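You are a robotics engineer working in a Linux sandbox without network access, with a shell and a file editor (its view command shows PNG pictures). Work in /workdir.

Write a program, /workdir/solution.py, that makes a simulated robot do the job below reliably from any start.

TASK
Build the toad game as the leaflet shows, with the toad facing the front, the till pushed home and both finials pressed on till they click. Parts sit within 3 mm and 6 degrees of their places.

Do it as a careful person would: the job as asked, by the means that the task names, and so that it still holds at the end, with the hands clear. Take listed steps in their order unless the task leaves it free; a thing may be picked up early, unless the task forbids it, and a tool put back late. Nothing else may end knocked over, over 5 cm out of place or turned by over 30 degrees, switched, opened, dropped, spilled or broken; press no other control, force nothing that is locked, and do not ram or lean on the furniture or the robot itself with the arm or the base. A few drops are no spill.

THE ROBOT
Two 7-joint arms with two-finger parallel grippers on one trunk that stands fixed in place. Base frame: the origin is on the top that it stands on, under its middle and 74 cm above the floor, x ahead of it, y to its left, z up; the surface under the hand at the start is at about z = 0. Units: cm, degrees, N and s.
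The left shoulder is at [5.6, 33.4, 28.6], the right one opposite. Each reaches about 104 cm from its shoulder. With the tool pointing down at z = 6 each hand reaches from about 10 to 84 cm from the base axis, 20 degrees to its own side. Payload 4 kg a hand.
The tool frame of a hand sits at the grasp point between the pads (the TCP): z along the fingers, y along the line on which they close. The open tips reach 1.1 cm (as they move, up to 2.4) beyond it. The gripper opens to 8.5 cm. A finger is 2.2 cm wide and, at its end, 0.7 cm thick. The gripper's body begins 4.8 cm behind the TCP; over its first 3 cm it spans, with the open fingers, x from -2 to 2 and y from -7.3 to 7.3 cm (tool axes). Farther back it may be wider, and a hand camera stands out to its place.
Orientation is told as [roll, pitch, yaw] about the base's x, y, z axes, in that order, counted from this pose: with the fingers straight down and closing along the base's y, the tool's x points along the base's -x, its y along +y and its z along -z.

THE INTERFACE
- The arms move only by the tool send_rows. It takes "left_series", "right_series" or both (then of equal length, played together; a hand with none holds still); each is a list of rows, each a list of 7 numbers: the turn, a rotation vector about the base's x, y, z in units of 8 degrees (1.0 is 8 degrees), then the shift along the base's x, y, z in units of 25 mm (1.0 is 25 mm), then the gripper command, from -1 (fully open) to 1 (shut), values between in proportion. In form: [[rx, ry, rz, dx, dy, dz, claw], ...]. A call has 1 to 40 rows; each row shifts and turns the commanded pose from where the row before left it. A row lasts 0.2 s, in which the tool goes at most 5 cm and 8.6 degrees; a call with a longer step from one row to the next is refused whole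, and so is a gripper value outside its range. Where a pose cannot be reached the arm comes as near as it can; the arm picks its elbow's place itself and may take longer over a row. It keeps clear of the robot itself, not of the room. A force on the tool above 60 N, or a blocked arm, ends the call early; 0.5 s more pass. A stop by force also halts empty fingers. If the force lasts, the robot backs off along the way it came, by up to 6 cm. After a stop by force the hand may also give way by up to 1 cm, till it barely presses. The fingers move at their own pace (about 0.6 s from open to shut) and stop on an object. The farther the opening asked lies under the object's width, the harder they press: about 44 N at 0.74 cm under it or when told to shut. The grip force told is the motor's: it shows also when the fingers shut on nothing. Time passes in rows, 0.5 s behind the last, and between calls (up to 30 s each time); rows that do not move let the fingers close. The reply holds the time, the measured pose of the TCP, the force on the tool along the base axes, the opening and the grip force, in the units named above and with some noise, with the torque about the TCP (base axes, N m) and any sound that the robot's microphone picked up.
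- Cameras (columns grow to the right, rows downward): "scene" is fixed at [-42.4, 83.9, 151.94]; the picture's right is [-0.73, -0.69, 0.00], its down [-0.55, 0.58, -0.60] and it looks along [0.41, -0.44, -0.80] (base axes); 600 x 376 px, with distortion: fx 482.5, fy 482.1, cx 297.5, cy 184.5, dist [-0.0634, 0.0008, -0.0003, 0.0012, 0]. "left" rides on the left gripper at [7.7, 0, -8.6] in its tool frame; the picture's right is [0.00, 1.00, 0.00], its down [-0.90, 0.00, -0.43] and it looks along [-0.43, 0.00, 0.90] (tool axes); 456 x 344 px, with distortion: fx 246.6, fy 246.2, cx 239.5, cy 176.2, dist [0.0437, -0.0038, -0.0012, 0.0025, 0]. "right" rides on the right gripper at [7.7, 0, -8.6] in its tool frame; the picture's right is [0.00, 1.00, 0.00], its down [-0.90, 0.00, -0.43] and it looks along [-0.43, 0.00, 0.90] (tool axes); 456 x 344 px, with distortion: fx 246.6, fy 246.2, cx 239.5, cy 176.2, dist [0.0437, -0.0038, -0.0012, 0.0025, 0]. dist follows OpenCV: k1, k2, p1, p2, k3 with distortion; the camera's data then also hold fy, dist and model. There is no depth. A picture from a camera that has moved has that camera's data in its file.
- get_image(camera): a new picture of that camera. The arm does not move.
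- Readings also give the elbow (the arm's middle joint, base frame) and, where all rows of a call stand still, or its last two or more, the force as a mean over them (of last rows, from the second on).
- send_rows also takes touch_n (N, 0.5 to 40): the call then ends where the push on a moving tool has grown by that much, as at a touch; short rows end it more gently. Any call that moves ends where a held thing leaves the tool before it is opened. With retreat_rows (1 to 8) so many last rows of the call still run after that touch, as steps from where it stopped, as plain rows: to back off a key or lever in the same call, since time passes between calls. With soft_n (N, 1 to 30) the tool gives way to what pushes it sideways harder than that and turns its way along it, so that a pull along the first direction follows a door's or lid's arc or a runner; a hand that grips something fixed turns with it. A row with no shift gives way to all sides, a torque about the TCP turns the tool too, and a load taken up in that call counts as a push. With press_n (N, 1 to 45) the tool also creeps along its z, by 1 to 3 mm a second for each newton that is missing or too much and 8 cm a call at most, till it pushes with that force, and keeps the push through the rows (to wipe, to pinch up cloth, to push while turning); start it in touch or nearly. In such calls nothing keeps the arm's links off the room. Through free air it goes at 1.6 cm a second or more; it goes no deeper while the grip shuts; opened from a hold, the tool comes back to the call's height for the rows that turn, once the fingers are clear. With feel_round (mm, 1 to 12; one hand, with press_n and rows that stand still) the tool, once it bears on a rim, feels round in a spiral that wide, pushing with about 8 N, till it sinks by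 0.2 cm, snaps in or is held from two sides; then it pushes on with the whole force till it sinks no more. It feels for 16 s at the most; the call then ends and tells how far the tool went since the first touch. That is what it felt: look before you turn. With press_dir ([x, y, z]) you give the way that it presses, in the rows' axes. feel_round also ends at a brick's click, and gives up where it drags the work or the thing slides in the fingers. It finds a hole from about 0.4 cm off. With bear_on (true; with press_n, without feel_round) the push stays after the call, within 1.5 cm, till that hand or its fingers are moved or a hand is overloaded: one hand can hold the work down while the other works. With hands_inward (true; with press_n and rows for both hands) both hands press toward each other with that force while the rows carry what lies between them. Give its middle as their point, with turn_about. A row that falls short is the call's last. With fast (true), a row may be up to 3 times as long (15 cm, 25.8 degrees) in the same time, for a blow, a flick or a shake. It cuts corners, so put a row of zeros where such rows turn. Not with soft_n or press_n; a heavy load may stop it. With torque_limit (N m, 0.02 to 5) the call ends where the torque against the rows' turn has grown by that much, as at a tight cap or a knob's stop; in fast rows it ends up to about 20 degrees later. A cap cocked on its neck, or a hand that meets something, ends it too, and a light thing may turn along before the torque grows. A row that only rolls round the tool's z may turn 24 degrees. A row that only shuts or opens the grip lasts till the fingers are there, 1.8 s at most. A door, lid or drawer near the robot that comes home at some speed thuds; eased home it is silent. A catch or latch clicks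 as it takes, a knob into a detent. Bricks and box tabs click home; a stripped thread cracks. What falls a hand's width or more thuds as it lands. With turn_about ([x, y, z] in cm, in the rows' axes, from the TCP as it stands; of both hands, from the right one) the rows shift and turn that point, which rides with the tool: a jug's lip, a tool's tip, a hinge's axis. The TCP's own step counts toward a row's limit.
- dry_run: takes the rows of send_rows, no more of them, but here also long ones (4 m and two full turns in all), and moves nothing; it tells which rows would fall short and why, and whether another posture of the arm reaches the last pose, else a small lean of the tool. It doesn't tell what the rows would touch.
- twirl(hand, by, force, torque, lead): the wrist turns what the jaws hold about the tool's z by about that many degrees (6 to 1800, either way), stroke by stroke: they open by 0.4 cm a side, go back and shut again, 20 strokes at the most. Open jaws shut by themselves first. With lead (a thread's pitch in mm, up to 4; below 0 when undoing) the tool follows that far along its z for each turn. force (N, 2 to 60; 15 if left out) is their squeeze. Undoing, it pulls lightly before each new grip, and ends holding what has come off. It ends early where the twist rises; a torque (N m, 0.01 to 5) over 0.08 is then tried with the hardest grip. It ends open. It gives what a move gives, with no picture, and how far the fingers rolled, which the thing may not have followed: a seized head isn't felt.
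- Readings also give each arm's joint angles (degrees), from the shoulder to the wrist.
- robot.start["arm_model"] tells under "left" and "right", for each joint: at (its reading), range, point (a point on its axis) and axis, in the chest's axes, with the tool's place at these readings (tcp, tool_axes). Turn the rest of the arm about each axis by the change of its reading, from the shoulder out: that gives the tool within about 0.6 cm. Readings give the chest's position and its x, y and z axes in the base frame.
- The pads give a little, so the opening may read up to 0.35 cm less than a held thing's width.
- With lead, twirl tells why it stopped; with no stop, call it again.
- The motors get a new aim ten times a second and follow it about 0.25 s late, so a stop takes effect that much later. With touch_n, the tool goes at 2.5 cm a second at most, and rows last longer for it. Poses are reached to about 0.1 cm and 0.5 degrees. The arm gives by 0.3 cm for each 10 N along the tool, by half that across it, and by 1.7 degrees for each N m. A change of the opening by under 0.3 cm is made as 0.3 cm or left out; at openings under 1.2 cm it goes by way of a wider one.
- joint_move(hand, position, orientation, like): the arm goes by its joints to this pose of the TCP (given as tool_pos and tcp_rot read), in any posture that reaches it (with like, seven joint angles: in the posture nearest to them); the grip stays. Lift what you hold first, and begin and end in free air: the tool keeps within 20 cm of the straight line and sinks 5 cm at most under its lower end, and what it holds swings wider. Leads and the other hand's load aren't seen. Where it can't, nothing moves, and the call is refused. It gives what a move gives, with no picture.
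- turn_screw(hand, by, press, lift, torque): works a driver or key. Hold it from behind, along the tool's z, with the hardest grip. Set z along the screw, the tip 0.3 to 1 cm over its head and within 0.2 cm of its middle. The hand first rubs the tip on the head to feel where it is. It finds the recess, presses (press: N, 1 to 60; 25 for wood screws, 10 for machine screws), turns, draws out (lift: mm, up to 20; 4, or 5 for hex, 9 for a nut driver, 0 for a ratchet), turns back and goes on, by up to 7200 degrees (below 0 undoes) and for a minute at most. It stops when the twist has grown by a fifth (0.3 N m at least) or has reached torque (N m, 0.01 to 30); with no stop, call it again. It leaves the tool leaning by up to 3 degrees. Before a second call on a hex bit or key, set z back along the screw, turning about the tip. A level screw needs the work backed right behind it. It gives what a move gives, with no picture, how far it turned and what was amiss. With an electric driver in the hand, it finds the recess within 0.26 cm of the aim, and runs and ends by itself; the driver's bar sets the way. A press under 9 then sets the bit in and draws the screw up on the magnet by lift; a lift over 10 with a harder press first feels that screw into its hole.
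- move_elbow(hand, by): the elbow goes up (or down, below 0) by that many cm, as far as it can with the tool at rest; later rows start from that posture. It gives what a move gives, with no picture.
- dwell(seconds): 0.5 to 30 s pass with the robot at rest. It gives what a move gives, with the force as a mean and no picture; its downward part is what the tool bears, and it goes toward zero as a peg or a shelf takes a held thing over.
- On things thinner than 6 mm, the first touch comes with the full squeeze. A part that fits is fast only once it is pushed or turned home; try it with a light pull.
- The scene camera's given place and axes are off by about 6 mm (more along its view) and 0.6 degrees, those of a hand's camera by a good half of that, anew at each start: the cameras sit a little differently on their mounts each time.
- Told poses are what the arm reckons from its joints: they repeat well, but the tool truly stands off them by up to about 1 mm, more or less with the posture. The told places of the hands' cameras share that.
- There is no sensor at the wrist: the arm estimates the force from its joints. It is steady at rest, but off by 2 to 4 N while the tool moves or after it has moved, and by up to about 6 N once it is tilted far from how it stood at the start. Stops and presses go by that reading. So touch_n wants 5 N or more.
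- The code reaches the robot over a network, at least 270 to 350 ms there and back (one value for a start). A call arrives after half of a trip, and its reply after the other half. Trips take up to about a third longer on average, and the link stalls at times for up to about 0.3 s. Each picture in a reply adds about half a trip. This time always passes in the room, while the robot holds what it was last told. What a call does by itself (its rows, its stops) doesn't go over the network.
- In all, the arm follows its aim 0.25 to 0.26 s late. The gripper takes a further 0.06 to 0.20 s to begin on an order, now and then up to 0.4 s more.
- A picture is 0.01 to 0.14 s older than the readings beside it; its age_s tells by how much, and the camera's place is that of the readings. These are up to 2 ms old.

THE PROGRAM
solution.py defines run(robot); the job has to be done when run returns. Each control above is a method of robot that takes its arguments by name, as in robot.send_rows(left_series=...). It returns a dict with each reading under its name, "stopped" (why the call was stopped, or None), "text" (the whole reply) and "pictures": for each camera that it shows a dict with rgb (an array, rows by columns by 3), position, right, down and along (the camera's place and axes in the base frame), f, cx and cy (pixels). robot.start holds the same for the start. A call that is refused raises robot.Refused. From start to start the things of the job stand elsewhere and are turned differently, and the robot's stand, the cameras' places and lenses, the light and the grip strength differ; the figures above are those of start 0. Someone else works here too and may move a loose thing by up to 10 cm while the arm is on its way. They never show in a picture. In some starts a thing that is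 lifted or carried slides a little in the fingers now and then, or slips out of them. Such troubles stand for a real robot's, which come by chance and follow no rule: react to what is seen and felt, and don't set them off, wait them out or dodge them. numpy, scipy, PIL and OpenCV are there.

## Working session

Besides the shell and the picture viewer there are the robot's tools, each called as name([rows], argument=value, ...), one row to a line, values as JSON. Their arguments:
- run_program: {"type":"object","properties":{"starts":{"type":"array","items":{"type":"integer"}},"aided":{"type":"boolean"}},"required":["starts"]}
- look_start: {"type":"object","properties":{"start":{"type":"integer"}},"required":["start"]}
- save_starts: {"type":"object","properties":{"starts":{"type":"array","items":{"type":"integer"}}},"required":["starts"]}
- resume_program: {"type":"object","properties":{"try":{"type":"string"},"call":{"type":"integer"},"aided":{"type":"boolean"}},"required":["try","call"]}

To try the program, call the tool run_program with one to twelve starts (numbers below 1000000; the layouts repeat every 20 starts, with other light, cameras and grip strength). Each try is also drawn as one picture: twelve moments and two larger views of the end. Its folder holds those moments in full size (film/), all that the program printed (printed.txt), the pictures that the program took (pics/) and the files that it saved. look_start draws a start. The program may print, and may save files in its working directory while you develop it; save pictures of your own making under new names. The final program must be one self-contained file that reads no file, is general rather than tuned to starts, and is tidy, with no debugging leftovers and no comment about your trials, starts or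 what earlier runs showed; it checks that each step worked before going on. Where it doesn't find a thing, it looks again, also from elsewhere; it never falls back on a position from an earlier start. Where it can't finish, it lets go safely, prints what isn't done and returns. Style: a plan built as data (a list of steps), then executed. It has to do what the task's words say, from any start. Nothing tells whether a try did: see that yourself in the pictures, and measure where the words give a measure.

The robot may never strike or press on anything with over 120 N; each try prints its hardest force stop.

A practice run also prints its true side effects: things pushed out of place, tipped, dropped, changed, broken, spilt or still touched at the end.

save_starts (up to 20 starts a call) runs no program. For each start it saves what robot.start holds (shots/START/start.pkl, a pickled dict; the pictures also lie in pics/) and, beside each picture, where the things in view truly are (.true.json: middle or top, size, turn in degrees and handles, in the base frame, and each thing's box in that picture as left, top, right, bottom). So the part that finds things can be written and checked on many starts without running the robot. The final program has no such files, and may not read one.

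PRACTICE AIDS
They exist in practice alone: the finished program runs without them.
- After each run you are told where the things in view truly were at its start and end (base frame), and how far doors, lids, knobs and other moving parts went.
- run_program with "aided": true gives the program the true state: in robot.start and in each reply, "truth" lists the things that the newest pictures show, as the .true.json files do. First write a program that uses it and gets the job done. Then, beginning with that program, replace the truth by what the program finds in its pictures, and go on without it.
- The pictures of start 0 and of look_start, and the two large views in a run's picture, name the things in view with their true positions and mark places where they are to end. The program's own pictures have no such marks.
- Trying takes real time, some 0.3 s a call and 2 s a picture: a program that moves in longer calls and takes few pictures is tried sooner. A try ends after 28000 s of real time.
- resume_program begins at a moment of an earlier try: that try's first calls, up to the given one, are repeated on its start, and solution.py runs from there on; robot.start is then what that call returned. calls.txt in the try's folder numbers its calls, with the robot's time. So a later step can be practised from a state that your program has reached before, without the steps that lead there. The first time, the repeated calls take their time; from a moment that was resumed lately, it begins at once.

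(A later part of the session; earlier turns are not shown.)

```bash
cd /workdir && cat src/a_base.py src/b_shape.py src/c_models.py src/c2_parts.py
```

```text
"""Builds the toad game (sapo) with a two-armed robot.

Lengths are in cm, angles in degrees, forces in N; poses are 4 x 4 matrices.
"""
import heapq
import itertools
from collections import Counter, namedtuple
from contextlib import contextmanager, suppress
from dataclasses import dataclass, replace
from functools import cached_property, lru_cache, partial

import cv2
import numpy as np
from scipy.spatial import ConvexHull
from scipy.spatial.transform import Rotation

# ---------------------------------------------------------------------------
# Poses
# ---------------------------------------------------------------------------

X, Y, Z = np.eye(3)
DOWN = np.diag([-1.0, 1.0, -1.0, 1.0])      # the tool with its fingers straight down
inv = np.linalg.inv


def length(v):
    return np.linalg.norm(v, axis=-1)


def unit(v):
    v = np.asarray(v, float)
    return v / np.maximum(length(v), 1e-12)[..., None]


def shift(*offset):
    pose = np.eye(4)
    pose[:3, 3] = np.ravel(offset)
    return pose


def turn(axis, angle=1.0):
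    pose = np.eye(4)
    pose[:3, :3] = cv2.Rodrigues(np.radians(np.asarray(axis, float) * angle))[0]
    return pose


def about(point, motion):
    """The motion, carried out about a point instead of the origin."""
    return shift(point) @ motion @ shift(-np.asarray(point))


def apply(pose, points):
    return np.asarray(points, float) @ pose[:3, :3].T + pose[:3, 3]


def rotvec(pose):
    return Rotation.from_matrix(pose[:3, :3]).as_rotvec(degrees=True)


def apart(a, b):
    """Distance and angle between two poses."""
    return length(a[:3, 3] - b[:3, 3]), length(rotvec(inv(a) @ b))


def within(a, b, distance, angle):
    return bool(np.all(np.less(apart(a, b), (distance, angle))))


def blend(a, b, share):
    pose = turn(rotvec(b @ inv(a)), share) @ a
    pose[:3, 3] = a[:3, 3] + share * (b[:3, 3] - a[:3, 3])
    return pose


def align(a, b):
    """The least turn that takes direction a to direction b."""
    axis = np.cross(unit(a), unit(b))
    if length(axis) < 1e-8:
        return np.eye(4) if np.dot(a, b) > 0 else turn(unit(np.cross(a, [0.3, 0.5, 0.8])), 180)
    return turn(unit(axis), np.degrees(np.arctan2(length(axis), unit(a) @ unit(b))))


def heading(direction):
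    return np.degrees(np.arctan2(direction[1], direction[0]))


def slope(direction):
    """Angle between a direction and the vertical."""
    return np.degrees(np.arccos(np.clip(unit(direction)[2], -1, 1)))


SAME, HALF_TURN = np.eye(4), turn(Z, 180)


# ---------------------------------------------------------------------------
# Shapes
# ---------------------------------------------------------------------------

def box(xs, ys, zs):
    return np.array(list(itertools.product(xs, ys, zs)), float)


def slab(profile, half):
    """A profile of (x, z) points, drawn out along y."""
    return np.array([(x, y, z) for x, z in profile for y in (-half, half)])


def lathe(profile, sides=16):
    """A profile of (radius, z) points, swept round z."""
    angles = np.linspace(0, 2 * np.pi, sides, endpoint=False)
    grow = 1 + (1 - np.cos(np.pi / sides)) * 2 / 3
    return np.array([(r * grow * np.cos(a), r * grow * np.sin(a), z) for r, z in profile for a in angles])


def ball(middle, radii, sides=14):
    angles = np.linspace(0, np.pi, sides // 2, endpoint=False) + np.pi / sides
    grow = 1 + (1 - np.cos(np.pi / sides)) * 2 / 3
    return lathe(grow * np.c_[np.sin(angles), np.cos(angles)], sides) * radii + middle


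def rod(start, end, radius, sides=10):
    axis = np.subtract(end, start)
    return apply(shift(start) @ align(Z, axis), lathe([(radius, 0), (radius, length(axis))], sides))


def both_sides(*solids):
    return [solid * (side, 1, 1) for solid in solids for side in (-1, 1)]


Body = namedtuple("Body", "shape pose")
Patch = namedtuple("Patch", "colour points normal")
Edges = namedtuple("Edges", "points tangents first second colours")


def mark(colour, outline):
    """A flat patch on a face, its outline counter-clockwise as seen from outside."""
    outline = np.array(outline, float)
    return Patch(colour, outline, unit(np.cross(outline[1] - outline[0], outline[2] - outline[1])))


class Shape:
    """A rigid thing: convex solids, listed by colour, and marks on them. Dark marks are holes."""

    def __init__(self, spacing, marks=(), **solids):
        self.spacing, self.marks = spacing, list(marks)
        self.hulls = [ConvexHull(solid) for group in solids.values() for solid in group]
        self.colours = np.array([colour for colour, group in solids.items() for _ in group])
        self.solids = [Patch(colour, hull.points[hull.vertices], None)
                       for colour, hull in zip(self.colours, self.hulls)]
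        planes = [np.unique(hull.equations.round(5), axis=0) for hull in self.hulls]
        self.planes = np.vstack(planes)
        self.starts = np.cumsum([0] + [len(p) for p in planes[:-1]])
        self.corners = np.vstack([solid.points for solid in self.solids])
        self.low, self.high = self.corners.min(0), self.corners.max(0)
        self.middle = (self.low + self.high) / 2
        self.radius = length(self.corners - self.middle).max()

    def distance(self, points):
        """A lower bound of each point's distance, below zero inside."""
        heights = points @ self.planes[:, :3].T + self.planes[:, 3]
        return np.maximum.reduceat(heights, self.starts, axis=1).min(1)

    def entry(self, eye, targets):
        """At which share of the way from the eye to each target the ray enters, and the colour that it meets."""
        shares = np.full((len(targets), len(self.solids)), np.inf)
        near = length(np.cross(unit(targets - eye), self.middle - eye)) < self.radius
        if near.any():
            rates = ((targets[near] - eye) @ self.planes[:, :3].T + 1e-12).astype(np.float32)
            cuts = -(self.planes[:, :3] @ eye + self.planes[:, 3]).astype(np.float32) / rates
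            enter = np.maximum.reduceat(np.where(rates < 0, cuts, -np.inf), self.starts, axis=1)
            leave = np.minimum.reduceat(np.where(rates > 0, cuts, np.inf), self.starts, axis=1)
            shares[near] = np.where((enter < leave) & (enter > 0), enter, np.inf)
        return shares.min(1), self.colours[shares.argmin(1)]

    def along(self, start, end, first, second, colour):
        count = max(1, round(length(end - start) / self.spacing), min(4, round(length(end - start) / 0.2)))
        return [(start + share * (end - start), unit(end - start), first, second, colour)
                for share in (np.arange(count) + 0.5) / count]

    @cached_property
    def edges(self):
        """Points along the open edges, each with its two faces' normals."""
        rims, rows = [], []
        for hole in self.marks:
            if hole.colour == "dark":
                for start, end in zip(hole.points, np.roll(hole.points, -1, 0)):
                    rims += self.along(start, end, hole.normal, np.cross(hole.normal, unit(end - start)), "rim")
        for hull, solid in zip(self.hulls, self.solids):
            normals = hull.equations[:, :3]
            for face, neighbours in enumerate(hull.neighbors):
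                for corner, other in enumerate(neighbours):
                    if other > face and normals[face] @ normals[other] < 0.99999:
                        start, end = hull.points[np.delete(hull.simplices[face], corner)]
                        rows += self.along(start, end, normals[face], normals[other], solid.colour)
        edges = Edges(*map(np.array, zip(*rims, *rows)))
        ways = edges.first + edges.second, edges.first - edges.second, edges.second - edges.first
        keep = np.all([self.distance(edges.points + 0.02 * unit(way)) > -0.001 for way in ways], axis=0)
        keep[:len(rims)] = True
        return Edges(*(column[keep] for column in edges))

    @cached_property
    def skin(self):
        """Points spread over the surface."""
        points = [self.corners]
        for hull in self.hulls:
            for triangle in hull.points[hull.simplices]:
                steps = int(np.ceil(length(triangle - np.roll(triangle, 1, 0)).max() / self.spacing))
                i, j = np.triu_indices(steps + 1)
                points.append(np.c_[i, j - i, steps - j] @ triangle / steps)
        points = np.vstack(points)
        points = points[np.unique(np.round(points / self.spacing), axis=0, return_index=True)[1]]
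        return points[self.distance(points) > -0.05]


def clearance(movers, obstacles, enough):
    """How far some bodies stay from others; it isn't worked out beyond what is enough."""
    least = enough
    for shape, pose in movers:
        middle = apply(pose, shape.middle)
        for other, place in obstacles:
            if length(apply(place, other.middle) - middle) < shape.radius + other.radius + enough:
                points = apply(inv(place) @ pose, shape.skin)
                points = points[np.all((points > other.low - enough) & (points < other.high + enough), axis=1)]
                least = min(least, other.distance(points).min()) if len(points) else least
    return least


def lowest(shape, pose):
    return apply(pose, shape.corners)[:, 2].min()


def crown(shape, pose):
    """A high point of a body, near its middle."""
    points = apply(pose, shape.skin)
    return points[np.argmax(points[:, 2] - 0.3 * length((points - apply(pose, shape.middle))[:, :2]))]


def patches(bodies):
    """The bodies' solids and marks in their places, in the order in which they cover each other from above."""
    placed = []
    for shape, pose in bodies:
        solids = [solid._replace(points=apply(pose, solid.points)) for solid in shape.solids]
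        placed += sorted(solids, key=lambda solid: solid.points[:, 2].max())
        placed += [Patch(colour, apply(pose, points), pose[:3, :3] @ normal) for colour, points, normal in shape.marks]
    return placed


# ---------------------------------------------------------------------------
# The kit. Each thing's x runs to the right and its y to the back of the game.
# ---------------------------------------------------------------------------

DECK, POST_TOP = 7.0, 15.0
HOLES = [(x, y) for x in (-6, 6) for y in (4.6, 0.2, -4.2)] + [(0, -4.6)]
HOLE_RADIUS = 1.1
RECESSES = [(0, 2.6, 1.88, 1.88)] + [(x, -4.2, 0.38, 0.78) for x in (-7.8, -4.2, 4.2, 7.8)]


def cabinet_shape():
    circle = lathe([(HOLE_RADIUS, DECK)], 20)
    square = np.array([(-1, -1, 0), (1, -1, 0), (1, 1, 0), (-1, 1, 0)])
    holes = ([mark("dark", circle + (x, y, 0)) for x, y in HOLES]
             + [mark("dark", square * (w, d, 0) + (x, y, DECK)) for x, y, w, d in RECESSES])
    low, tall = (DECK, 10.0), (DECK, POST_TOP)
    posts = both_sides(
        box((8.8, 11), (-9, -7.48), low), box((8.8, 9.42), (-7.48, -6.8), low),
        box((10.38, 11), (-7.48, -6.8), low), box((9.48, 11), (7.48, 9), tall),
        box((8.8, 9.48), (8.38, 9), tall), box((8.8, 9.42), (6.8, 7.42), tall),
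        box((10.38, 11), (6.8, 7.48), tall))
    fittings = both_sides(box((1.8, 2.2), (-5.4, -3.8), (DECK, 8.6)), box((1.8, 2.2), (-5.4, -4.95), (8.6, 9.6)),
                          box((1.8, 2.2), (-4.25, -3.8), (8.6, 9.6)), rod((9.9, 7.9, POST_TOP), (9.9, 7.9, 15.8), 0.3))
    return Shape(0.4, holes, cream=[box((-11, 11), (-9, 9), (6.2, DECK))], brass=fittings,
                 green=posts + [box((-11, 11), (-9, 9), (0, 6.2))])


CABINET = cabinet_shape()


def fingertip(gap):
    """How far the fingertips reach beyond the grasp point at this opening."""
    return np.sqrt(5.75 ** 2 - (gap / 2 - 0.57) ** 2) - 3.3


@lru_cache(None)
def gripper_shapes(gap):
    """The fingers and the rest of the hand, in the tool frame."""
    inner, tip = gap / 2, fingertip(gap)

    def link(start, end, width):
        ring = lathe([(0.65, 0)], 8)[:, :2]
        return apply(turn(Z, 90), slab(np.vstack([ring + start, ring + end]), width))

    knuckle, heel = (inner + 0.75, tip - 4.4), (inner + 2.35, tip - 4.9)
    crank = (np.interp(gap, (0, 2.5, 8.5), (5.3, 5.75, 6.25)), np.interp(gap, (0, 2.5, 8.5), (-6.0, -6.7, -8.4)))
    finger = [box((-1.1, 1.1), (inner, inner + 0.7), (tip - 3.75, tip)),
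              box((-0.8, 0.8), (inner + 0.6, inner + 1.3), (tip - 4.4, tip - 0.7))]
    links = [link(knuckle, (1.32, -7.6), 1.95), link(knuckle, heel, 1.4), link(heel, crank, 1.4),
             link(crank, (3.1, -8.3), 1.0)]
    rest = [apply(turn(Z, 90), slab([(-2, -4.7), (2, -4.7), (4.1, -8), (-4.1, -8), (3.7, -10), (-3.7, -10)], 1.6)),
            lathe([(3.8, -9.8), (3.8, -22)], 12), lathe([(4.7, -22), (4.7, -35)], 12),
            box((-5.6, -3.3), (-1.8, 1.8), (-11.7, -8.1)), box((3.5, 8.1), (-4.8, 4.8), (-16.5, -13.6)),
            slab([(6.4, -9.0), (8.8, -8.0), (9.8, -10.3), (7.4, -11.3), (3.5, -12.3), (3.5, -11.3)], 1.8)]

    def pair(solids):
        return [solid * (1, side, 1) for solid in solids for side in (-1, 1)]

    return Shape(0.35, black=pair(finger)), Shape(0.9, black=pair(links) + rest)


# The light flanks of the open fingers' pads, which face the hand's camera.
PADS = Shape(0.2, pad=[box((1.099, 1.1), (4.468 * side, 4.962 * side), (-2.575, 0.84)) for side in (-1, 1)])


def toad_shape():
    head = apply(shift(0, -0.7, 4.6) @ turn(X, -25), ball((0, 0, 0), (1.3, 1.3, 0.5)))
    return Shape(0.2, brass=[box((-1.8, 1.8), (-1.8, 1.8), (0, 1.4)), ball((0, 0.55, 2.7), (1.5, 1.5, 1.25)),
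                             ball((0, -0.95, 3.35), (1.4, 1.35, 0.33)), head,
                             *both_sides(ball((0.82, -0.1, 5.05), 0.32), ball((1.35, 0.8, 2), (0.45, 1, 0.58)),
                                         rod((1.3, -1.3, 1.4), (1.1, -0.8, 3), 0.28, 6))],
                 grey=[ball((0, -0.6, 3.9), (1.1, 1.1, 0.5))])


def mill_shape():
    blade = box((-1.68, 1.68), (-1.45, 1.45), (-0.1, 0.1))
    return Shape(0.2, brass=[rod((-2.7, 0, 0), (2.7, 0, 0), 0.23), apply(turn(X, 45), blade),
                             apply(turn(X, -45), blade)])


def bridge_shape():
    spokes = [np.array([np.cos(a), np.sin(a)]) for a in np.radians(np.arange(0, 181, 30))]
    arch = [slab([radius * spoke + (0, 1.7) for spoke in pair for radius in (1.5, 2.1)], 0.7)
            for pair in zip(spokes, spokes[1:])]
    return Shape(0.2, brass=both_sides(box((1.5, 2.1), (-0.7, 0.7), (0, 1.7))) + arch)


def finial_shape():
    return Shape(0.2, brass=[lathe([(1.2, 0), (1.2, 1.1)], 24), lathe([(0.55, 1.1), (0.55, 1.8)], 12),
                             ball((0, 0, 2.35), 0.9, 20)])


def till_shape():
    frame = [box((-5, 5), (0, 6), (0, 0.3)), box((-5, 5), (5.6, 6), (0.3, 2.3)), box((-5, 5), (0, 0.4), (0.3, 2.3)),
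             *both_sides(box((4.6, 5), (0.4, 5.6), (0.3, 2.3)), box((1.5, 1.85), (0.4, 5.6), (0.3, 2.3)))]
    plate = [box((-5.6, 5.6), (-0.6, 0), zs) for zs in ((0, 2.29), (2.29, 3))]
    front = mark("red", [(-5.6, -0.6, 0), (5.6, -0.6, 0), (5.6, -0.6, 3), (-5.6, -0.6, 3)])
    return Shape(0.3, [front], wood=frame, red=plate, brass=[box((-0.8, 0.8), (-2.6, -0.6), (0.9, 2.1))])


def back_wall_shape():
    top = [(x, 8.3 - 0.65 * (x / 9.4) ** 2) for x in np.linspace(-9.4, 9.4, 9)]
    return Shape(0.4, red=[slab(top + [(9.4, 0), (-9.4, 0)], 0.4)])


def side_wall_shape():
    return Shape(0.4, red=[slab([(-7.4, 0), (7.4, 0), (7.4, 7.6), (5, 7.6), (-7.4, 2.85)], 0.4)])


TOAD, MILL, BRIDGE, FINIAL, TILL = toad_shape(), mill_shape(), bridge_shape(), finial_shape(), till_shape()
BACK_WALL, SIDE_WALL = back_wall_shape(), side_wall_shape()
BOARD = Shape(0.6, tray=[box((-10, 10), (-11.5, 11.5), (0, 0.8)), box((-10, 10), (10.85, 11.5), (0.8, 2)),
                         *[rod((x, 8.5, 0.8), (x, 8.5, 1.5), 0.25, 6) for x in (2.5, 7)]])
RACK = Shape(0.6, tray=[box((-11, 11), (-8.5, 8.5), (0, 0.8)),
                        *both_sides(*[box((3.2, 5.8), (y + 0.45 * side, y + 0.9 * side), (0.8, 2.2))
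                                      for y in (-5.5, 0, 5.5) for side in (-1, 1)])])
LEAFLET = Shape(1.5, paper=[apply(turn(Z, 90), slab([(-9.65, 0), (9.65, 26.5), (9.65, 0)], 21))])
STAND = Shape(1.5, black=[lathe([(4.5, 0), (4.5, 8)]), box((-9, 5), (-2.6, 2.6), (6, 9)),
                          rod((0, 0, 8), (-5, 0, 60), 2.5),
                          *[lathe([(5.6, 0), (5.6, 35)]) + (6, y, 0) for y in (-33, 33)]])


def resting(shape, rotation):
    """The pose in which a shape, so turned, stands on z = 0 with its middle over the origin."""
    middle = apply(rotation, shape.middle)
    return shift(-middle[0], -middle[1], -apply(rotation, shape.corners)[:, 2].min()) @ rotation


# A rough grip serves to set a part down or to hand it over, never to bring it into its seat.
Grip = namedtuple("Grip", "tool width effort rough")


def grips(pinch, across, width, bite, leans=(0,), rolls=(0, 180), effort=0.0, rough=False):
    """Tool poses in a part's frame. The pads close on the pinch point; their tips pass it by the bite."""
    tools = [shift(pinch) @ turn(across, lean) @ align(Y, across) @ DOWN @ turn(Z, roll)
             for lean in leans for roll in rolls]
    return [Grip(tool @ shift(0, 0, bite - fingertip(width)), width, effort, rough) for tool in tools]


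def rough_grips(pinch, across, width, bite, leans, effort=1.0):
    return grips(pinch, across, width, bite, leans, effort=effort, rough=True)


def wall_grips(shape, x, z):
    """Grips by the faces: off the middle, so that the hand's camera sees the nearer end; and rough ones all round."""
    found = grips((x, 0, z), Y, 0.8, 1.2, rolls=[180]) + grips((x, 0, z + 0.8), Y, 0.8, 1.2, rolls=[180], effort=1)
    for lean in range(0, 360, 45):
        outside = shape.middle + 20 * turn(Y, lean)[:3, 2]
        depth = 20 * shape.entry(outside, shape.middle[None])[0][0] + 1.2
        found += rough_grips(outside - depth * turn(Y, lean)[:3, 2], Y, 0.8, 0.8, [lean], 2)
    return found


STEEP = [lean for lean in range(-165, 181, 15) if abs(lean) > 15]
TOAD_GRIPS = [
    *grips((0, 0, 1.4), X, 3.6, 0.62, (0, -15, 15)),
    *rough_grips((0, 0, 1.4), X, 3.6, 0.4, STEEP),
    *rough_grips((1.2, 0, 1.3), Y, 3.6, 0.45, (45, 90, 135)),
    *rough_grips((-1.2, 0, 1.3), Y, 3.6, 0.45, (-45, -90, -135))]
MILL_GRIPS = [
    *grips((0, 0, 0), X, 5.4, 0.85),
    *grips((0, 0, 0), X, 5.4, 0.6, (0, -15, 15), effort=0.5),
    *grips((0, 0, 0), Y, 2.2, 0.3, effort=2),
    *rough_grips((0, 0, 0), X, 5.4, 0.4, (30, 45, 60)),
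    *rough_grips((0.6, 0, 0.4), Y, 2.2, 0.3, (45, 90))]
BRIDGE_GRIPS = [
    *grips((0, 0, 3.4), Y, 1.4, 1.2, (0, -15, 15)),
    *grips((0, 0, 3.4), Y, 1.4, 0.3, effort=1.5),
    *grips((0, 0, 1.3), X, 4.2, 0.4, (0, -15, 15), effort=2),
    *rough_grips((0, 0.45, 1.1), X, 4.2, 0.25, (-38, -45, -52, -135)),
    *rough_grips((0, 0, 1.1), X, 4.2, 0.5, (-90, 180)),
    *rough_grips((1.8, 0, 1.9), Y, 1.4, 0.6, (45, 90, 135)),
    *rough_grips((0, 0, 1.9), Z, 3.8, 0.5, [180], effort=2)]
BACK_WALL_GRIPS = [
    *wall_grips(BACK_WALL, 3.8, 4),
    *rough_grips((8.3, 0, 3.96), Z, 7.92, 0.3, (0, 180))]
SIDE_WALL_GRIPS = [
    *wall_grips(SIDE_WALL, 1.6, 4),
    *rough_grips((-6.3, 0, 1.84), Z, 3.68, 0.3, (0, 180)),
    *rough_grips((6.2, 0, 3.8), Z, 7.6, 0.3, (0, 180))]
FINIAL_GRIPS = [
    *grips((0, 0, 0.65), X, 2.4, 0.45),
    *rough_grips((0, 0, 0.8), X, 2.4, 0.4, (-58, -65)),
    *rough_grips((0, 0, 0.8), X, 2.4, 0.4, (-30, -73, -100, -140), effort=3),
    *rough_grips((0, 0, 1.63), Z, 3.25, 0.3, [180], effort=3),
    *rough_grips((0, 1, 0.55), Z, 1.1, 0.2, [180], effort=3)]
TILL_GRIPS = [
    *grips((0, -2.3, 1.5), X, 1.6, 0.65, (0, -8, 12), rolls=[0]),
    *rough_grips((0, 3, 2), X, 3.7, 0.5, range(-30, 31, 15)),
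    *rough_grips((0, -1.9, 1.5), X, 1.6, 0.4, (0, 45, 90, 135, 180), effort=2),
    *rough_grips((0, -1.9, 1.5), Z, 1.2, 0.4, (-45, 0, 45), effort=2),
    *rough_grips((3.4, 2.7, 1.3), Y, 6.6, 0.3, (0, 45, 90, 180), effort=3),
    *rough_grips((-3.4, 2.7, 1.3), Y, 6.6, 0.3, (0, -45, -90, 180), effort=3)]


@dataclass(eq=False)
class Kind:
    name: str
    shape: Shape
    colours: list                       # the colours by which it is found
    rests: tuple = ((SAME, 360),)       # the ways it can lie, upright first, each with its range of headings
    grips: tuple = ()
    twins: tuple = (SAME,)              # the turns that leave it the same
    count: int = 1
    steady: float = 0                   # the tilt from which it rocks back upright


FURNISHING = {kind.name: kind for kind in [
    Kind("cabinet", CABINET, ["cream", "dark", "green"]), Kind("board", BOARD, ["tray"], [(SAME, 180)]),
    Kind("rack", RACK, ["tray"], [(SAME, 180)]), Kind("leaflet", LEAFLET, ["paper"])]}
KINDS = {kind.name: kind for kind in [
    Kind("toad", TOAD, ["brass"], [(turn(*tilt), 360) for tilt in ((X, 0), (X, -85), (X, 80), (Y, 96), (Y, -96))],
         TOAD_GRIPS, steady=10),
    Kind("mill", MILL, ["brass"], [(SAME, 180)], MILL_GRIPS,
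         twins=[turn(X, angle) @ half for angle in range(0, 360, 90) for half in (SAME, HALF_TURN)]),
    Kind("bridge", BRIDGE, ["brass"], [(SAME, 180), (turn(X, 90), 360)], BRIDGE_GRIPS, [SAME, HALF_TURN], count=2),
    Kind("back wall", BACK_WALL, ["red"], [(SAME, 180), (turn(X, 90), 360)], BACK_WALL_GRIPS, [SAME, HALF_TURN]),
    Kind("side wall", SIDE_WALL, ["red"], [(turn(X, tilt), 360) for tilt in (0, 90, -90)], SIDE_WALL_GRIPS, count=2),
    Kind("finial", FINIAL, ["brass"], [(SAME, 1), (turn(X, 101), 360)], FINIAL_GRIPS,
         twins=[turn(Z, angle) for angle in range(0, 360, 30)], count=2, steady=20),
    Kind("till", TILL, ["red", "brass"], [(turn(X, tilt), 360) for tilt in (0, -90, 173.5)], TILL_GRIPS)]}


# ---------------------------------------------------------------------------
# The plan, in the leaflet's order
# ---------------------------------------------------------------------------

# seat:   the part's place in the cabinet's frame
# insert: how the hand brings it there
# finish: what is left to do once the hand has let go
# gates:  where, counted from the seat, it enters a socket, a groove or an opening
# beside: a shift that sets a small part on the rim instead, to feel how deep it lies in the fingers
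Step = namedtuple("Step", "name kind seat insert finish gates beside", defaults=[None])
SOCKET, PIN, SIDE_GROOVES = [(0, 0, 0.6)], [(0, 0, 0.8)], [(0, -0.25, 8), (0, 0, 3)]
LENGTHWISE = turn(Z, 90)
PLAN = [
    Step("toad", KINDS["toad"], shift(0, 2.6, 6.4), "set in", "check facing", SOCKET, (0.6, 0.6, 0)),
    Step("mill", KINDS["mill"], shift(0, -4.6, 8.8), "set in", None, [(0, 0, 1.03)], (0, 0.58, 0)),
    Step("left bridge", KINDS["bridge"], shift(-6, -4.2, 6.4), "set in", None, SOCKET, (0, 0.6, 0)),
    Step("right bridge", KINDS["bridge"], shift(6, -4.2, 6.4), "set in", None, SOCKET, (0, 0.6, 0)),
    Step("back wall", KINDS["back wall"], shift(0, 7.9, DECK), "slide down", "press down", [(0, 0, 8)]),
    Step("left wall", KINDS["side wall"], shift(-9.9, 0, DECK) @ LENGTHWISE, "slide down", "press down", SIDE_GROOVES),
    Step("right wall", KINDS["side wall"], shift(9.9, 0, DECK) @ LENGTHWISE, "slide down", "press down", SIDE_GROOVES),
    Step("left finial", KINDS["finial"], shift(-9.9, 7.9, POST_TOP), "set in", "click on", PIN, (0, 0.6, 0)),
    Step("right finial", KINDS["finial"], shift(9.9, 7.9, POST_TOP), "set in", "click on", PIN, (0, 0.6, 0)),
    Step("till", KINDS["till"], shift(0, -9, 1.5), "slide in", "push home", [(0, -6, 0.2)])]
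```

```bash
cd /workdir && cat src/e_scene.py src/n_job.py
```

```text
# ---------------------------------------------------------------------------
# What is on the table
# ---------------------------------------------------------------------------

class Thing:
    """A part or a piece of the furnishing, and where it was last seen. It is level if it lies in one of its rests."""

    def __init__(self, kind, pose, level=True):
        self.kind, self.shape, self.pose, self.level, self.lost = kind, kind.shape, pose, level, False

    def __iter__(self):
        return iter((self.shape, self.pose))

    @property
    def middle(self):
        return apply(self.pose, self.shape.middle)


class Fitted(Thing):
    """A part in its seat: it goes where the cabinet goes. It isn't fast while it still needs a push."""

    def __init__(self, kind, seat, cabinet, fast=True):
        self.kind, self.shape, self.seat, self.cabinet, self.fast = kind, kind.shape, seat, cabinet, fast

    @property
    def pose(self):
        return self.cabinet.pose @ self.seat


def solids_of(bodies, above=-np.inf, colours=()):
    """The solids that may hide a thing, since they reach above some height, or pass for it by their colour."""
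    return [patch for patch in patches(bodies)
            if patch.normal is None and (patch.points[:, 2].max() > above or patch.colour in colours)]


def best_match(evidence, group, poses, colours, span):
    return max((evidence.match(group, pose, colours, span) for pose in poses), key=lambda match: match.score)


def sharpen(kind, group, match, views, solids, turns):
    """Searches finely round a rough match."""
    radius = kind.shape.radius
    for span in (0.3 * radius, 0.1 * radius):
        middle = apply(match.pose, kind.shape.middle)
        evidence = Evidence(views, solids, middle, 2 * radius, min(0.25, radius / 22))
        poses = [about(middle, turn(Z, angle)) @ match.pose for angle in turns]
        match, turns = best_match(evidence, group, poses, kind.colours, span), np.divide(turns, 3)
    return match


def resting_poses(kind, views, solids, place):
    """For each way in which a part can rest, the few headings near a place that explain the most pixels."""
    group, radius = [Body(kind.shape, SAME)], kind.shape.radius
    for rotation, period in kind.rests:
        rest = resting(kind.shape, rotation)
        evidence = Evidence(views, solids, place + apply(rest, kind.shape.middle), 2.5 * radius + 2, radius / 12)
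        matches = [evidence.match(group, shift(place) @ turn(Z, angle) @ rest, kind.colours, 2 + radius / 4)
                   for angle in range(0, period, 15)]
        scores = np.array([match.score for match in matches])
        peaks = scores >= np.maximum(np.maximum(np.roll(scores, 1), np.roll(scores, -1)), 0.8 * scores.max())
        for index in sorted(np.flatnonzero(peaks), key=lambda index: -scores[index])[:3]:
            if matches[index].share > 0.1:
                yield sharpen(kind, group, matches[index], views, solids, (-10, -5, 0, 5, 10)).pose


def tumbled_poses(kind, views, solids, place):
    """Poses near a place, turned any way and at any height, that explain its pixels; bred from random ones."""
    shape, random = kind.shape, np.random.default_rng(0)
    levels = [Evidence(views, solids, place + height * Z, shape.radius + 2, 0.3) for height in np.arange(0.5, 9, 0.5)]
    middle = max(levels, key=lambda level: level.agreed(kind.colours[0]).sum()).middle
    evidence = Evidence(views, solids, middle, 2.5 * shape.radius + 2, shape.radius / 16)

    def matched(pose, span):
        return evidence.match([Body(shape, SAME)], raised_clear(shape, pose, place[2]), kind.colours, span)

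    turns = Rotation.random(500, random_state=random).as_rotvec(degrees=True)
    found = [matched(shift(middle) @ turn(vector) @ shift(-shape.middle), 2 + shape.radius / 4) for vector in turns]
    for count, spread in (32, 12), (16, 7), (10, 4), (8, 2):
        found = sorted(found, key=lambda match: -match.score)[:count]
        for number, _ in itertools.product(range(count), range(15)):
            change = spread * random.normal(size=6) * (0, 0, shape.radius / 60, 1, 1, 1)
            trial = matched(nudged(Body(shape, found[number].pose), change), 0.2 * shape.radius)
            found[number] = max(found[number], trial, key=lambda match: match.score)
    return [match.pose for match in found if match.share > 0.2]


def raised_clear(shape, pose, ground):
    return shift(0, 0, max(0, ground - lowest(shape, pose))) @ pose


def grounded(shape, pose, others):
    """Pictures tell a height badly: this lets a body down, or up, onto what lies just under it."""
    poses = [shift(0, 0, lift) @ pose for lift in np.arange(-1, 1.01, 0.05)]
    free = np.array([min(clearance([Body(shape, pose)], others, 0.1), lowest(shape, pose)) for pose in poses])
    first = np.argmax(free > min(free[-1], 0) - 0.04)
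    return poses[first] if first else pose


Guess = namedtuple("Guess", "merit support part")


class Scene:
    """The furnishing, the loose parts and the parts already fitted to the cabinet."""

    def __init__(self):
        self.furnishing, self.loose, self.fitted = {}, [], {}
        self.misses = []

    @contextmanager
    def attempt(self, arm, tool):
        """Keeps a hand's pose on record unless all goes well there, so that other ways are tried next."""
        self.misses.append((arm, tool))
        yield
        self.misses.pop()

    @property
    def cabinet(self):
        return self.furnishing["cabinet"].pose

    def game(self):
        """The cabinet and what is fitted to it, in the cabinet's frame."""
        return [Body(CABINET, SAME)] + [Body(part.shape, part.seat) for part in self.fitted.values()]

    def bodies(self, *without):
        things = [*self.furnishing.values(), *self.loose, *self.fitted.values()]
        return [Body(*thing) for thing in things if thing not in without]

    def ground(self, point):
        """Height of what a part would stand on here."""
        tops = [0.0]
        for name, top in ("board", 0.8), ("rack", 0.8), ("cabinet", DECK):
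            if name in self.furnishing:
                shape, pose = self.furnishing[name]
                if np.all(np.abs(apply(inv(pose), point)[:2]) < shape.corners.max(0)[:2]):
                    tops.append(top)
        return max(tops)

    def missing(self):
        known = [part.kind.name for part in [*self.loose, *self.fitted.values()]]
        return [kind for name, kind in KINDS.items() if known.count(name) < kind.count]

    def agreement(self, thing, views, span=0.5):
        """How well the views bear out that a thing is still where it was."""
        radius = thing.shape.radius
        others = solids_of(self.bodies(thing), lowest(*thing) + 1, thing.kind.colours)
        evidence = Evidence(views, others, thing.middle, 2 * radius, min(0.25, radius / 22))
        return evidence.match([Body(thing.shape, SAME)], thing.pose, thing.kind.colours, span)

    def gone(self, thing, views):
        """Whether the views show its place, and there neither its colour nor its edges."""
        match = self.agreement(thing, views)
        return match.seen > 0.5 and match.share < 0 and match.share + 2 * settle(
            thing, views, (0.15, 0.15, 0.05, 0, 0, 3), self.bodies(thing), (3, 1.5))[1].support < 0

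    def offsets(self, views):
        """How far to the side of its seat the views show each fitted part, in the cabinet's frame."""
        def placing(number, index, values):
            errors, shifts = values[:6 * len(views)].reshape(-1, 6), values[6 * len(views):].reshape(-1, 2)
            return shown(views[number], errors[number]) @ self.cabinet @ shift(*shifts[index], 0) @ game[index].pose

        game, things = self.game(), [self.furnishing["cabinet"], *self.fitted.values()]
        sightings = [Sighting(thing.shape, view, partial(placing, number, index), view.hand + self.bodies(thing))
                     for number, view in enumerate(views) for index, thing in enumerate(things)]
        found = measure(sightings, [0.15] * 6 * len(views) + [0, 0] + [0.25, 0.25] * len(self.fitted))
        return dict(zip(self.fitted, found.values[6 * len(views) + 2:].reshape(-1, 2)))

    def seat_part(self, name, part, seat, fast):
        self.loose.remove(part)
        self.fitted[name] = Fitted(part.kind, seat, self.furnishing["cabinet"], fast)

    def unseat(self, name):
        part = self.fitted.pop(name)
        self.loose.append(Thing(part.kind, part.pose))
        self.loose[-1].lost = True

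    def find_furnishing(self, kind, views):
        """Searches the whole table for the cabinet, a tray or the leaflet."""
        old = self.furnishing.get(kind.name)
        group = self.game() if kind.shape is CABINET else [Body(kind.shape, SAME)]
        solids = solids_of(self.loose, DECK) if kind.shape is CABINET else solids_of(self.bodies(old))
        if kind.shape is CABINET and any("red" in part.kind.colours for part in self.fitted.values()):
            kind = replace(kind, colours=["red", "brass", "dark", "green"])     # the walls tint the deck
        x = 58 if kind.shape is LEAFLET else 33
        evidence = Evidence(views, solids, (x, 0, kind.shape.middle[2]), (50, 80), 0.7)
        poses = [shift(x, 0, 0) @ turn(Z, angle) for angle in range(0, kind.rests[0][1], 10)]
        match = best_match(evidence, group, poses, kind.colours, (20, 50))
        flips = [match, match._replace(pose=match.pose @ HALF_TURN)][:1 + (kind.shape is CABINET)]
        match = max((sharpen(kind, group, flip, views, solids, (-6, -3, 0, 3, 6)) for flip in flips),
                    key=lambda flip: flip.score)
        if match.share > 0.05 and match.seen > 0.3:
            rim_near = kind.shape is BOARD and match.pose[0, 1] < 0
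            thing = self.furnishing.setdefault(kind.name, Thing(kind, SAME))
            thing.pose, thing.lost = match.pose @ HALF_TURN if rim_near else match.pose, False
            return True
        return False

    def find_parts(self, views, around, fallen=False):
        """Searches round a place for the parts whose whereabouts aren't known, the best fits first.

        Parts that have fallen may also lie in their seats, or aslant on other things.
        """
        for colour in "red", "brass":
            while wanted := [kind for kind in self.missing() if kind.colours[0] == colour]:
                spots = self.spots(views, colour, around)[:2 * len(wanted) + 3]
                guesses = self.guesses(resting_poses, wanted, views, spots)
                guesses += [self.guess(Thing(step.kind, self.cabinet @ step.seat), views) for step in PLAN
                            if fallen and step.kind in wanted and step.name not in self.fitted]
                if fallen and not any(guess.support > 0.7 and guess.merit > 0 for guess in guesses):
                    guesses += self.guesses(tumbled_poses, wanted, views, spots[:2])
                count = len(self.loose)
                for merit, _, part in sorted(guesses, key=lambda guess: -guess.merit):
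                    if part.kind in self.missing() and self.guess(part, views).merit > 0.6 * merit > 0:
                        self.loose.append(part)
                if len(self.loose) == count:
                    break

    def guesses(self, poses, kinds, views, spots):
        parts = [Thing(kind, pose, poses is resting_poses) for spot in spots for kind in kinds
                 for pose in poses(kind, views, *spot)]
        return [self.guess(part, views) for part in parts if clearance([part], [Body(CABINET, self.cabinet)], 0) > -0.6]

    def guess(self, part, views):
        """Rates a part's pose by the pixels that it explains and by how well its edges fit."""
        support = self.refine(part, views) - (0 if part.level else 0.08)
        match = self.agreement(part, views)
        free = clearance([part], [*self.loose, *self.fitted.values()], 0.1) > -0.45
        likely = free and match.seen > 0.5 and support > 0.2 and support + match.share > 0.72
        return Guess(match.score * support * likely, support, part)

    def spots(self, views, colour, around):
        """Places with pixels of a colour that nothing known explains, each with the solids that may hide it."""
        found = []
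        for level in 0, DECK:
            solids = solids_of(self.bodies(), level + 1, [colour]) + solids_of(self.loose)
            for place in Evidence(views, solids, (*around[:2], level + 2), 22, 0.25).blobs(colour, 1):
                if abs(self.ground(place) - level) < 1:
                    found.append((solids, np.r_[place[:2], self.ground(place)]))
        return found

    def refine(self, thing, views):
        """Brings a thing's pose in line with its edges; gives how well they support it."""
        others = self.bodies(thing)
        if not thing.level and len(views) > 1:
            thing.pose = grounded(thing.shape, settle(thing, views, (0.4, 0.4, 0.4, 8, 8, 8), others)[0], others)
        thing.pose, found = settle(thing, views, (0.4, 0.4, 0, 0, 0, 10), others)
        return found.support
# ---------------------------------------------------------------------------
# The job
# ---------------------------------------------------------------------------

AIRSPACE = Shape(1.5, green=[box((-11, 11), (-9, 9), (0, 16.5))])


def overhead(point, height, yaw):
    return shift(np.clip(point[0], 22, 52), point[1], height) @ turn(Z, yaw) @ DOWN


class Askew(Setback):
    """A part lies so in the fingers that it has to be set down and taken anew."""


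class Workshop:
    """The two arms and what they know of the table: moving about and looking."""

    def __init__(self, robot):
        self.robot, self.scene = robot, Scene()
        self.arms = self.right, self.left = Arm(robot, "right"), Arm(robot, "left")
        self.right.other, self.left.other = self.left, self.right

    def crossing_height(self, arm, path):
        """The least height at which the hand and its part pass well over everything along a path."""
        if len(self.scene.furnishing) < len(FURNISHING):
            return CLEAR_HEIGHT - 8
        obstacles = self.scene.bodies(arm.part) + [Body(AIRSPACE, self.scene.cabinet)]
        load = hands([SAME], max(arm.gap, arm.opening))
        load += [Body(arm.part.shape, inv(arm.grip.tool))] if arm.part else []
        for height in range(8, CLEAR_HEIGHT, 2):
            tools = [raised(tool, height) for tool in path[::2] + path[-1:]]
            movers = [Body(shape, tool @ place) for tool in tools for shape, place in load]
            if min(lowest(*body) for body in movers) > 3 and clearance(movers, obstacles, 2.1) > 2:
                return height
        return CLEAR_HEIGHT

    def transit(self, arm, goal):
        """Takes a hand straight up, across and straight down to a pose."""
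        path, posture = arm.swing(goal)
        height = self.crossing_height(arm, path)
        path = [raised(pose, height) for pose in path]
        easy = not arm.twisted()
        if easy:
            rise = between(arm.sent, path[0], 3.5) + path[:1] if path[0][2, 3] > arm.sent[2, 3] + 0.3 else []
            easy = arm.play(rise + path[1:]) and not arm.cramped(posture)
            if arm.stopped:
                raise Setback(f"the {arm.side} arm met something")
        if not easy:
            self.unwind(arm, goal, posture)
            arm.go(raised(goal, height))
        if not arm.at(goal):
            arm.go(goal)

    def unwind(self, arm, goal, posture):
        """Takes an arm by its joints to an easy posture over a goal; failing that, by way of one nearer its side."""
        if arm.tool[2, 3] < CLEAR_HEIGHT - 2:
            arm.glide(raised(arm.sent, CLEAR_HEIGHT))
        over = raised(goal, CLEAR_HEIGHT)
        for share, rise in (0, 0), (0.3, 0), (0.6, 3), (1, 6):
            pose = shift(share * ((40, 20 * arm.outward, over[2, 3]) - over[:3, 3]) + rise * Z) @ over
            if postures := arm.chain.postures(pose):
                with suppress(self.robot.Refused):
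                    arm.rearrange(pose, min(postures, key=lambda angles: abs(angles[6] - posture[6])))
                    break
        if not arm.at(over):
            arm.glide(over)

    def park(self, arm):
        """Takes an arm out to its side, with its elbow too."""
        if not arm.parked:
            poses = [overhead((33, 50 * arm.outward), 36, yaw) for yaw in range(0, 360, 45)]
            self.transit(arm, min(poses, key=lambda pose: arm.strain(pose) + apart(arm.tool, pose)[1] / 90))
            if arm.outward * arm.elbow[1] < 30:
                easiest = min(poses, key=arm.strain)
                self.unwind(arm, easiest, arm.chain.postures(easiest)[0])
            arm.parked = True

    def give_turn(self, arm):
        """Clears the table's airspace for one arm."""
        self.park(arm.other)
        arm.parked = False

    def view(self, arm, point, height, yaw):
        arm.opening = arm.opening if arm.part else OPEN
        self.transit(arm, overhead(point, height, yaw))
        return arm.look()

    def views_round(self, arm, point, height, yaws, off=5):
        return [self.view(arm, point - off * turn(Z, yaw)[:3, 0], height, yaw) for yaw in yaws]

    def looker(self, point):
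        """The arm that is to look at a place."""
        near = [arm for arm in self.arms if arm.outward * point[1] > -15]
        arm = min(near, key=lambda arm: (arm.parked, -arm.outward * point[1]))
        self.give_turn(arm)
        return arm

    def survey(self):
        """Finds the furnishing, calibrates each hand's camera on the cabinet and finds the parts."""
        overviews = {arm: self.view(arm, (34, y), 42, 0) for arm, y in ((self.right, -22), (self.left, 28))}
        views = list(overviews.values())
        if not self.scene.find_furnishing(FURNISHING["cabinet"], views):
            self.find_cabinet()
        for arm, tray in (self.left, "rack"), (self.right, "board"):
            self.give_turn(arm)
            self.calibrate(arm, overviews[arm])
            for name in "board", "rack", "leaflet":
                self.scene.find_furnishing(FURNISHING[name], views)
            if tray in self.scene.furnishing:
                self.explore(self.scene.furnishing[tray].middle, [overviews[arm]])
        self.search(thorough=False)

    def calibrate(self, arm, overview):
        cabinet = self.scene.furnishing["cabinet"]
        for _ in range(3):
            views = [overview, *self.views_round(arm, cabinet.middle, 26, (-90, 180), off=-2)]
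            arm.reconcile(views)
            if calibrate(arm.camera, views, cabinet):
                return
            self.find_cabinet()
            self.give_turn(arm)
            overview = self.view(arm, cabinet.middle, 38, 0)
        raise Setback("the cabinet can't be measured")

    def find_cabinet(self):
        """Looks for the cabinet from higher up, from more and more places."""
        known, views = self.scene.furnishing.get("cabinet"), []
        for point in [known.middle if known else (32, 5), (32, 5), (32, -12), (32, 24)]:
            arm = self.looker(point)
            views += [self.view(arm, point, 38, yaw) for yaw in (-90, 180)]
            if self.scene.find_furnishing(FURNISHING["cabinet"], views):
                self.scene.refine(self.scene.furnishing["cabinet"], views)
                return
        raise Setback("the cabinet can't be found")

    def explore(self, point, earlier=(), thorough=False):
        """Looks at a place from several sides, forgets the parts that are gone from there and adds those not known."""
        arm, scene, views = self.looker(point), self.scene, []
        yaws = (180, 90, -90, 0) if arm is self.left else (180, -30, -90, 90)
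        for yaw in yaws[:4 if thorough else 2]:
            with suppress(Setback):
                views += self.views_round(arm, point, 25 + scene.ground(point) / 2, [yaw], 6 * thorough)
        if not views:
            return
        for name in FURNISHING.keys() - scene.furnishing.keys():
            scene.find_furnishing(FURNISHING[name], views)
        scene.loose = [part for part in scene.loose if not part.lost and not scene.gone(part, views)]
        known = len(scene.loose)
        views += earlier
        scene.find_parts(views, point, thorough)
        trays = [scene.furnishing[name] for name in ("board", "rack") if name in scene.furnishing]
        for thing in scene.loose[known:] + [tray for tray in trays if length(tray.middle - point) < 8]:
            scene.refine(thing, views)

    def search(self, places=(), thorough=True):
        """Looks for the parts whose whereabouts aren't known: at some likely places first, then all over the table."""
        start = places[0] if places else np.zeros(3)
        grid = [np.array((x, y, 0.0)) for x in (24, 44) for y in range(-44, 45, 22)]
        for point in [*places, *sorted(grid, key=lambda point: length(point - start))]:
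            if self.scene.missing():
                self.explore(point, thorough=thorough)

    def track_cabinet(self, view):
        cabinet = self.scene.furnishing["cabinet"]
        pose, found = settle(cabinet, [view], (0.3, 0.3, 0, 0, 0, 1.5), self.scene.bodies(cabinet), (7, 3, 1.5))
        if found.support < 0.28:
            cabinet.lost = True
            raise Setback("the cabinet isn't where it was")
        cabinet.pose = pose

    def track_part(self, arm, view):
        """Measures how a wall or the till lies between the fingers, in which it may have slid or pivoted."""
        part, pads = arm.part, np.array((0, 0, fingertip(arm.grip.width) - 0.8))
        follow = follow_till if part.shape is TILL else follow_wall
        held, support = follow(part.shape, view, inv(arm.grip.tool), pads, [*view.hand, *self.scene.bodies(part)])
        if support < 0.3:
            raise Askew(f"the {part.kind.name} has shifted in the fingers")
        arm.grip, part.pose = arm.grip._replace(tool=inv(held)), view.tool @ held
```

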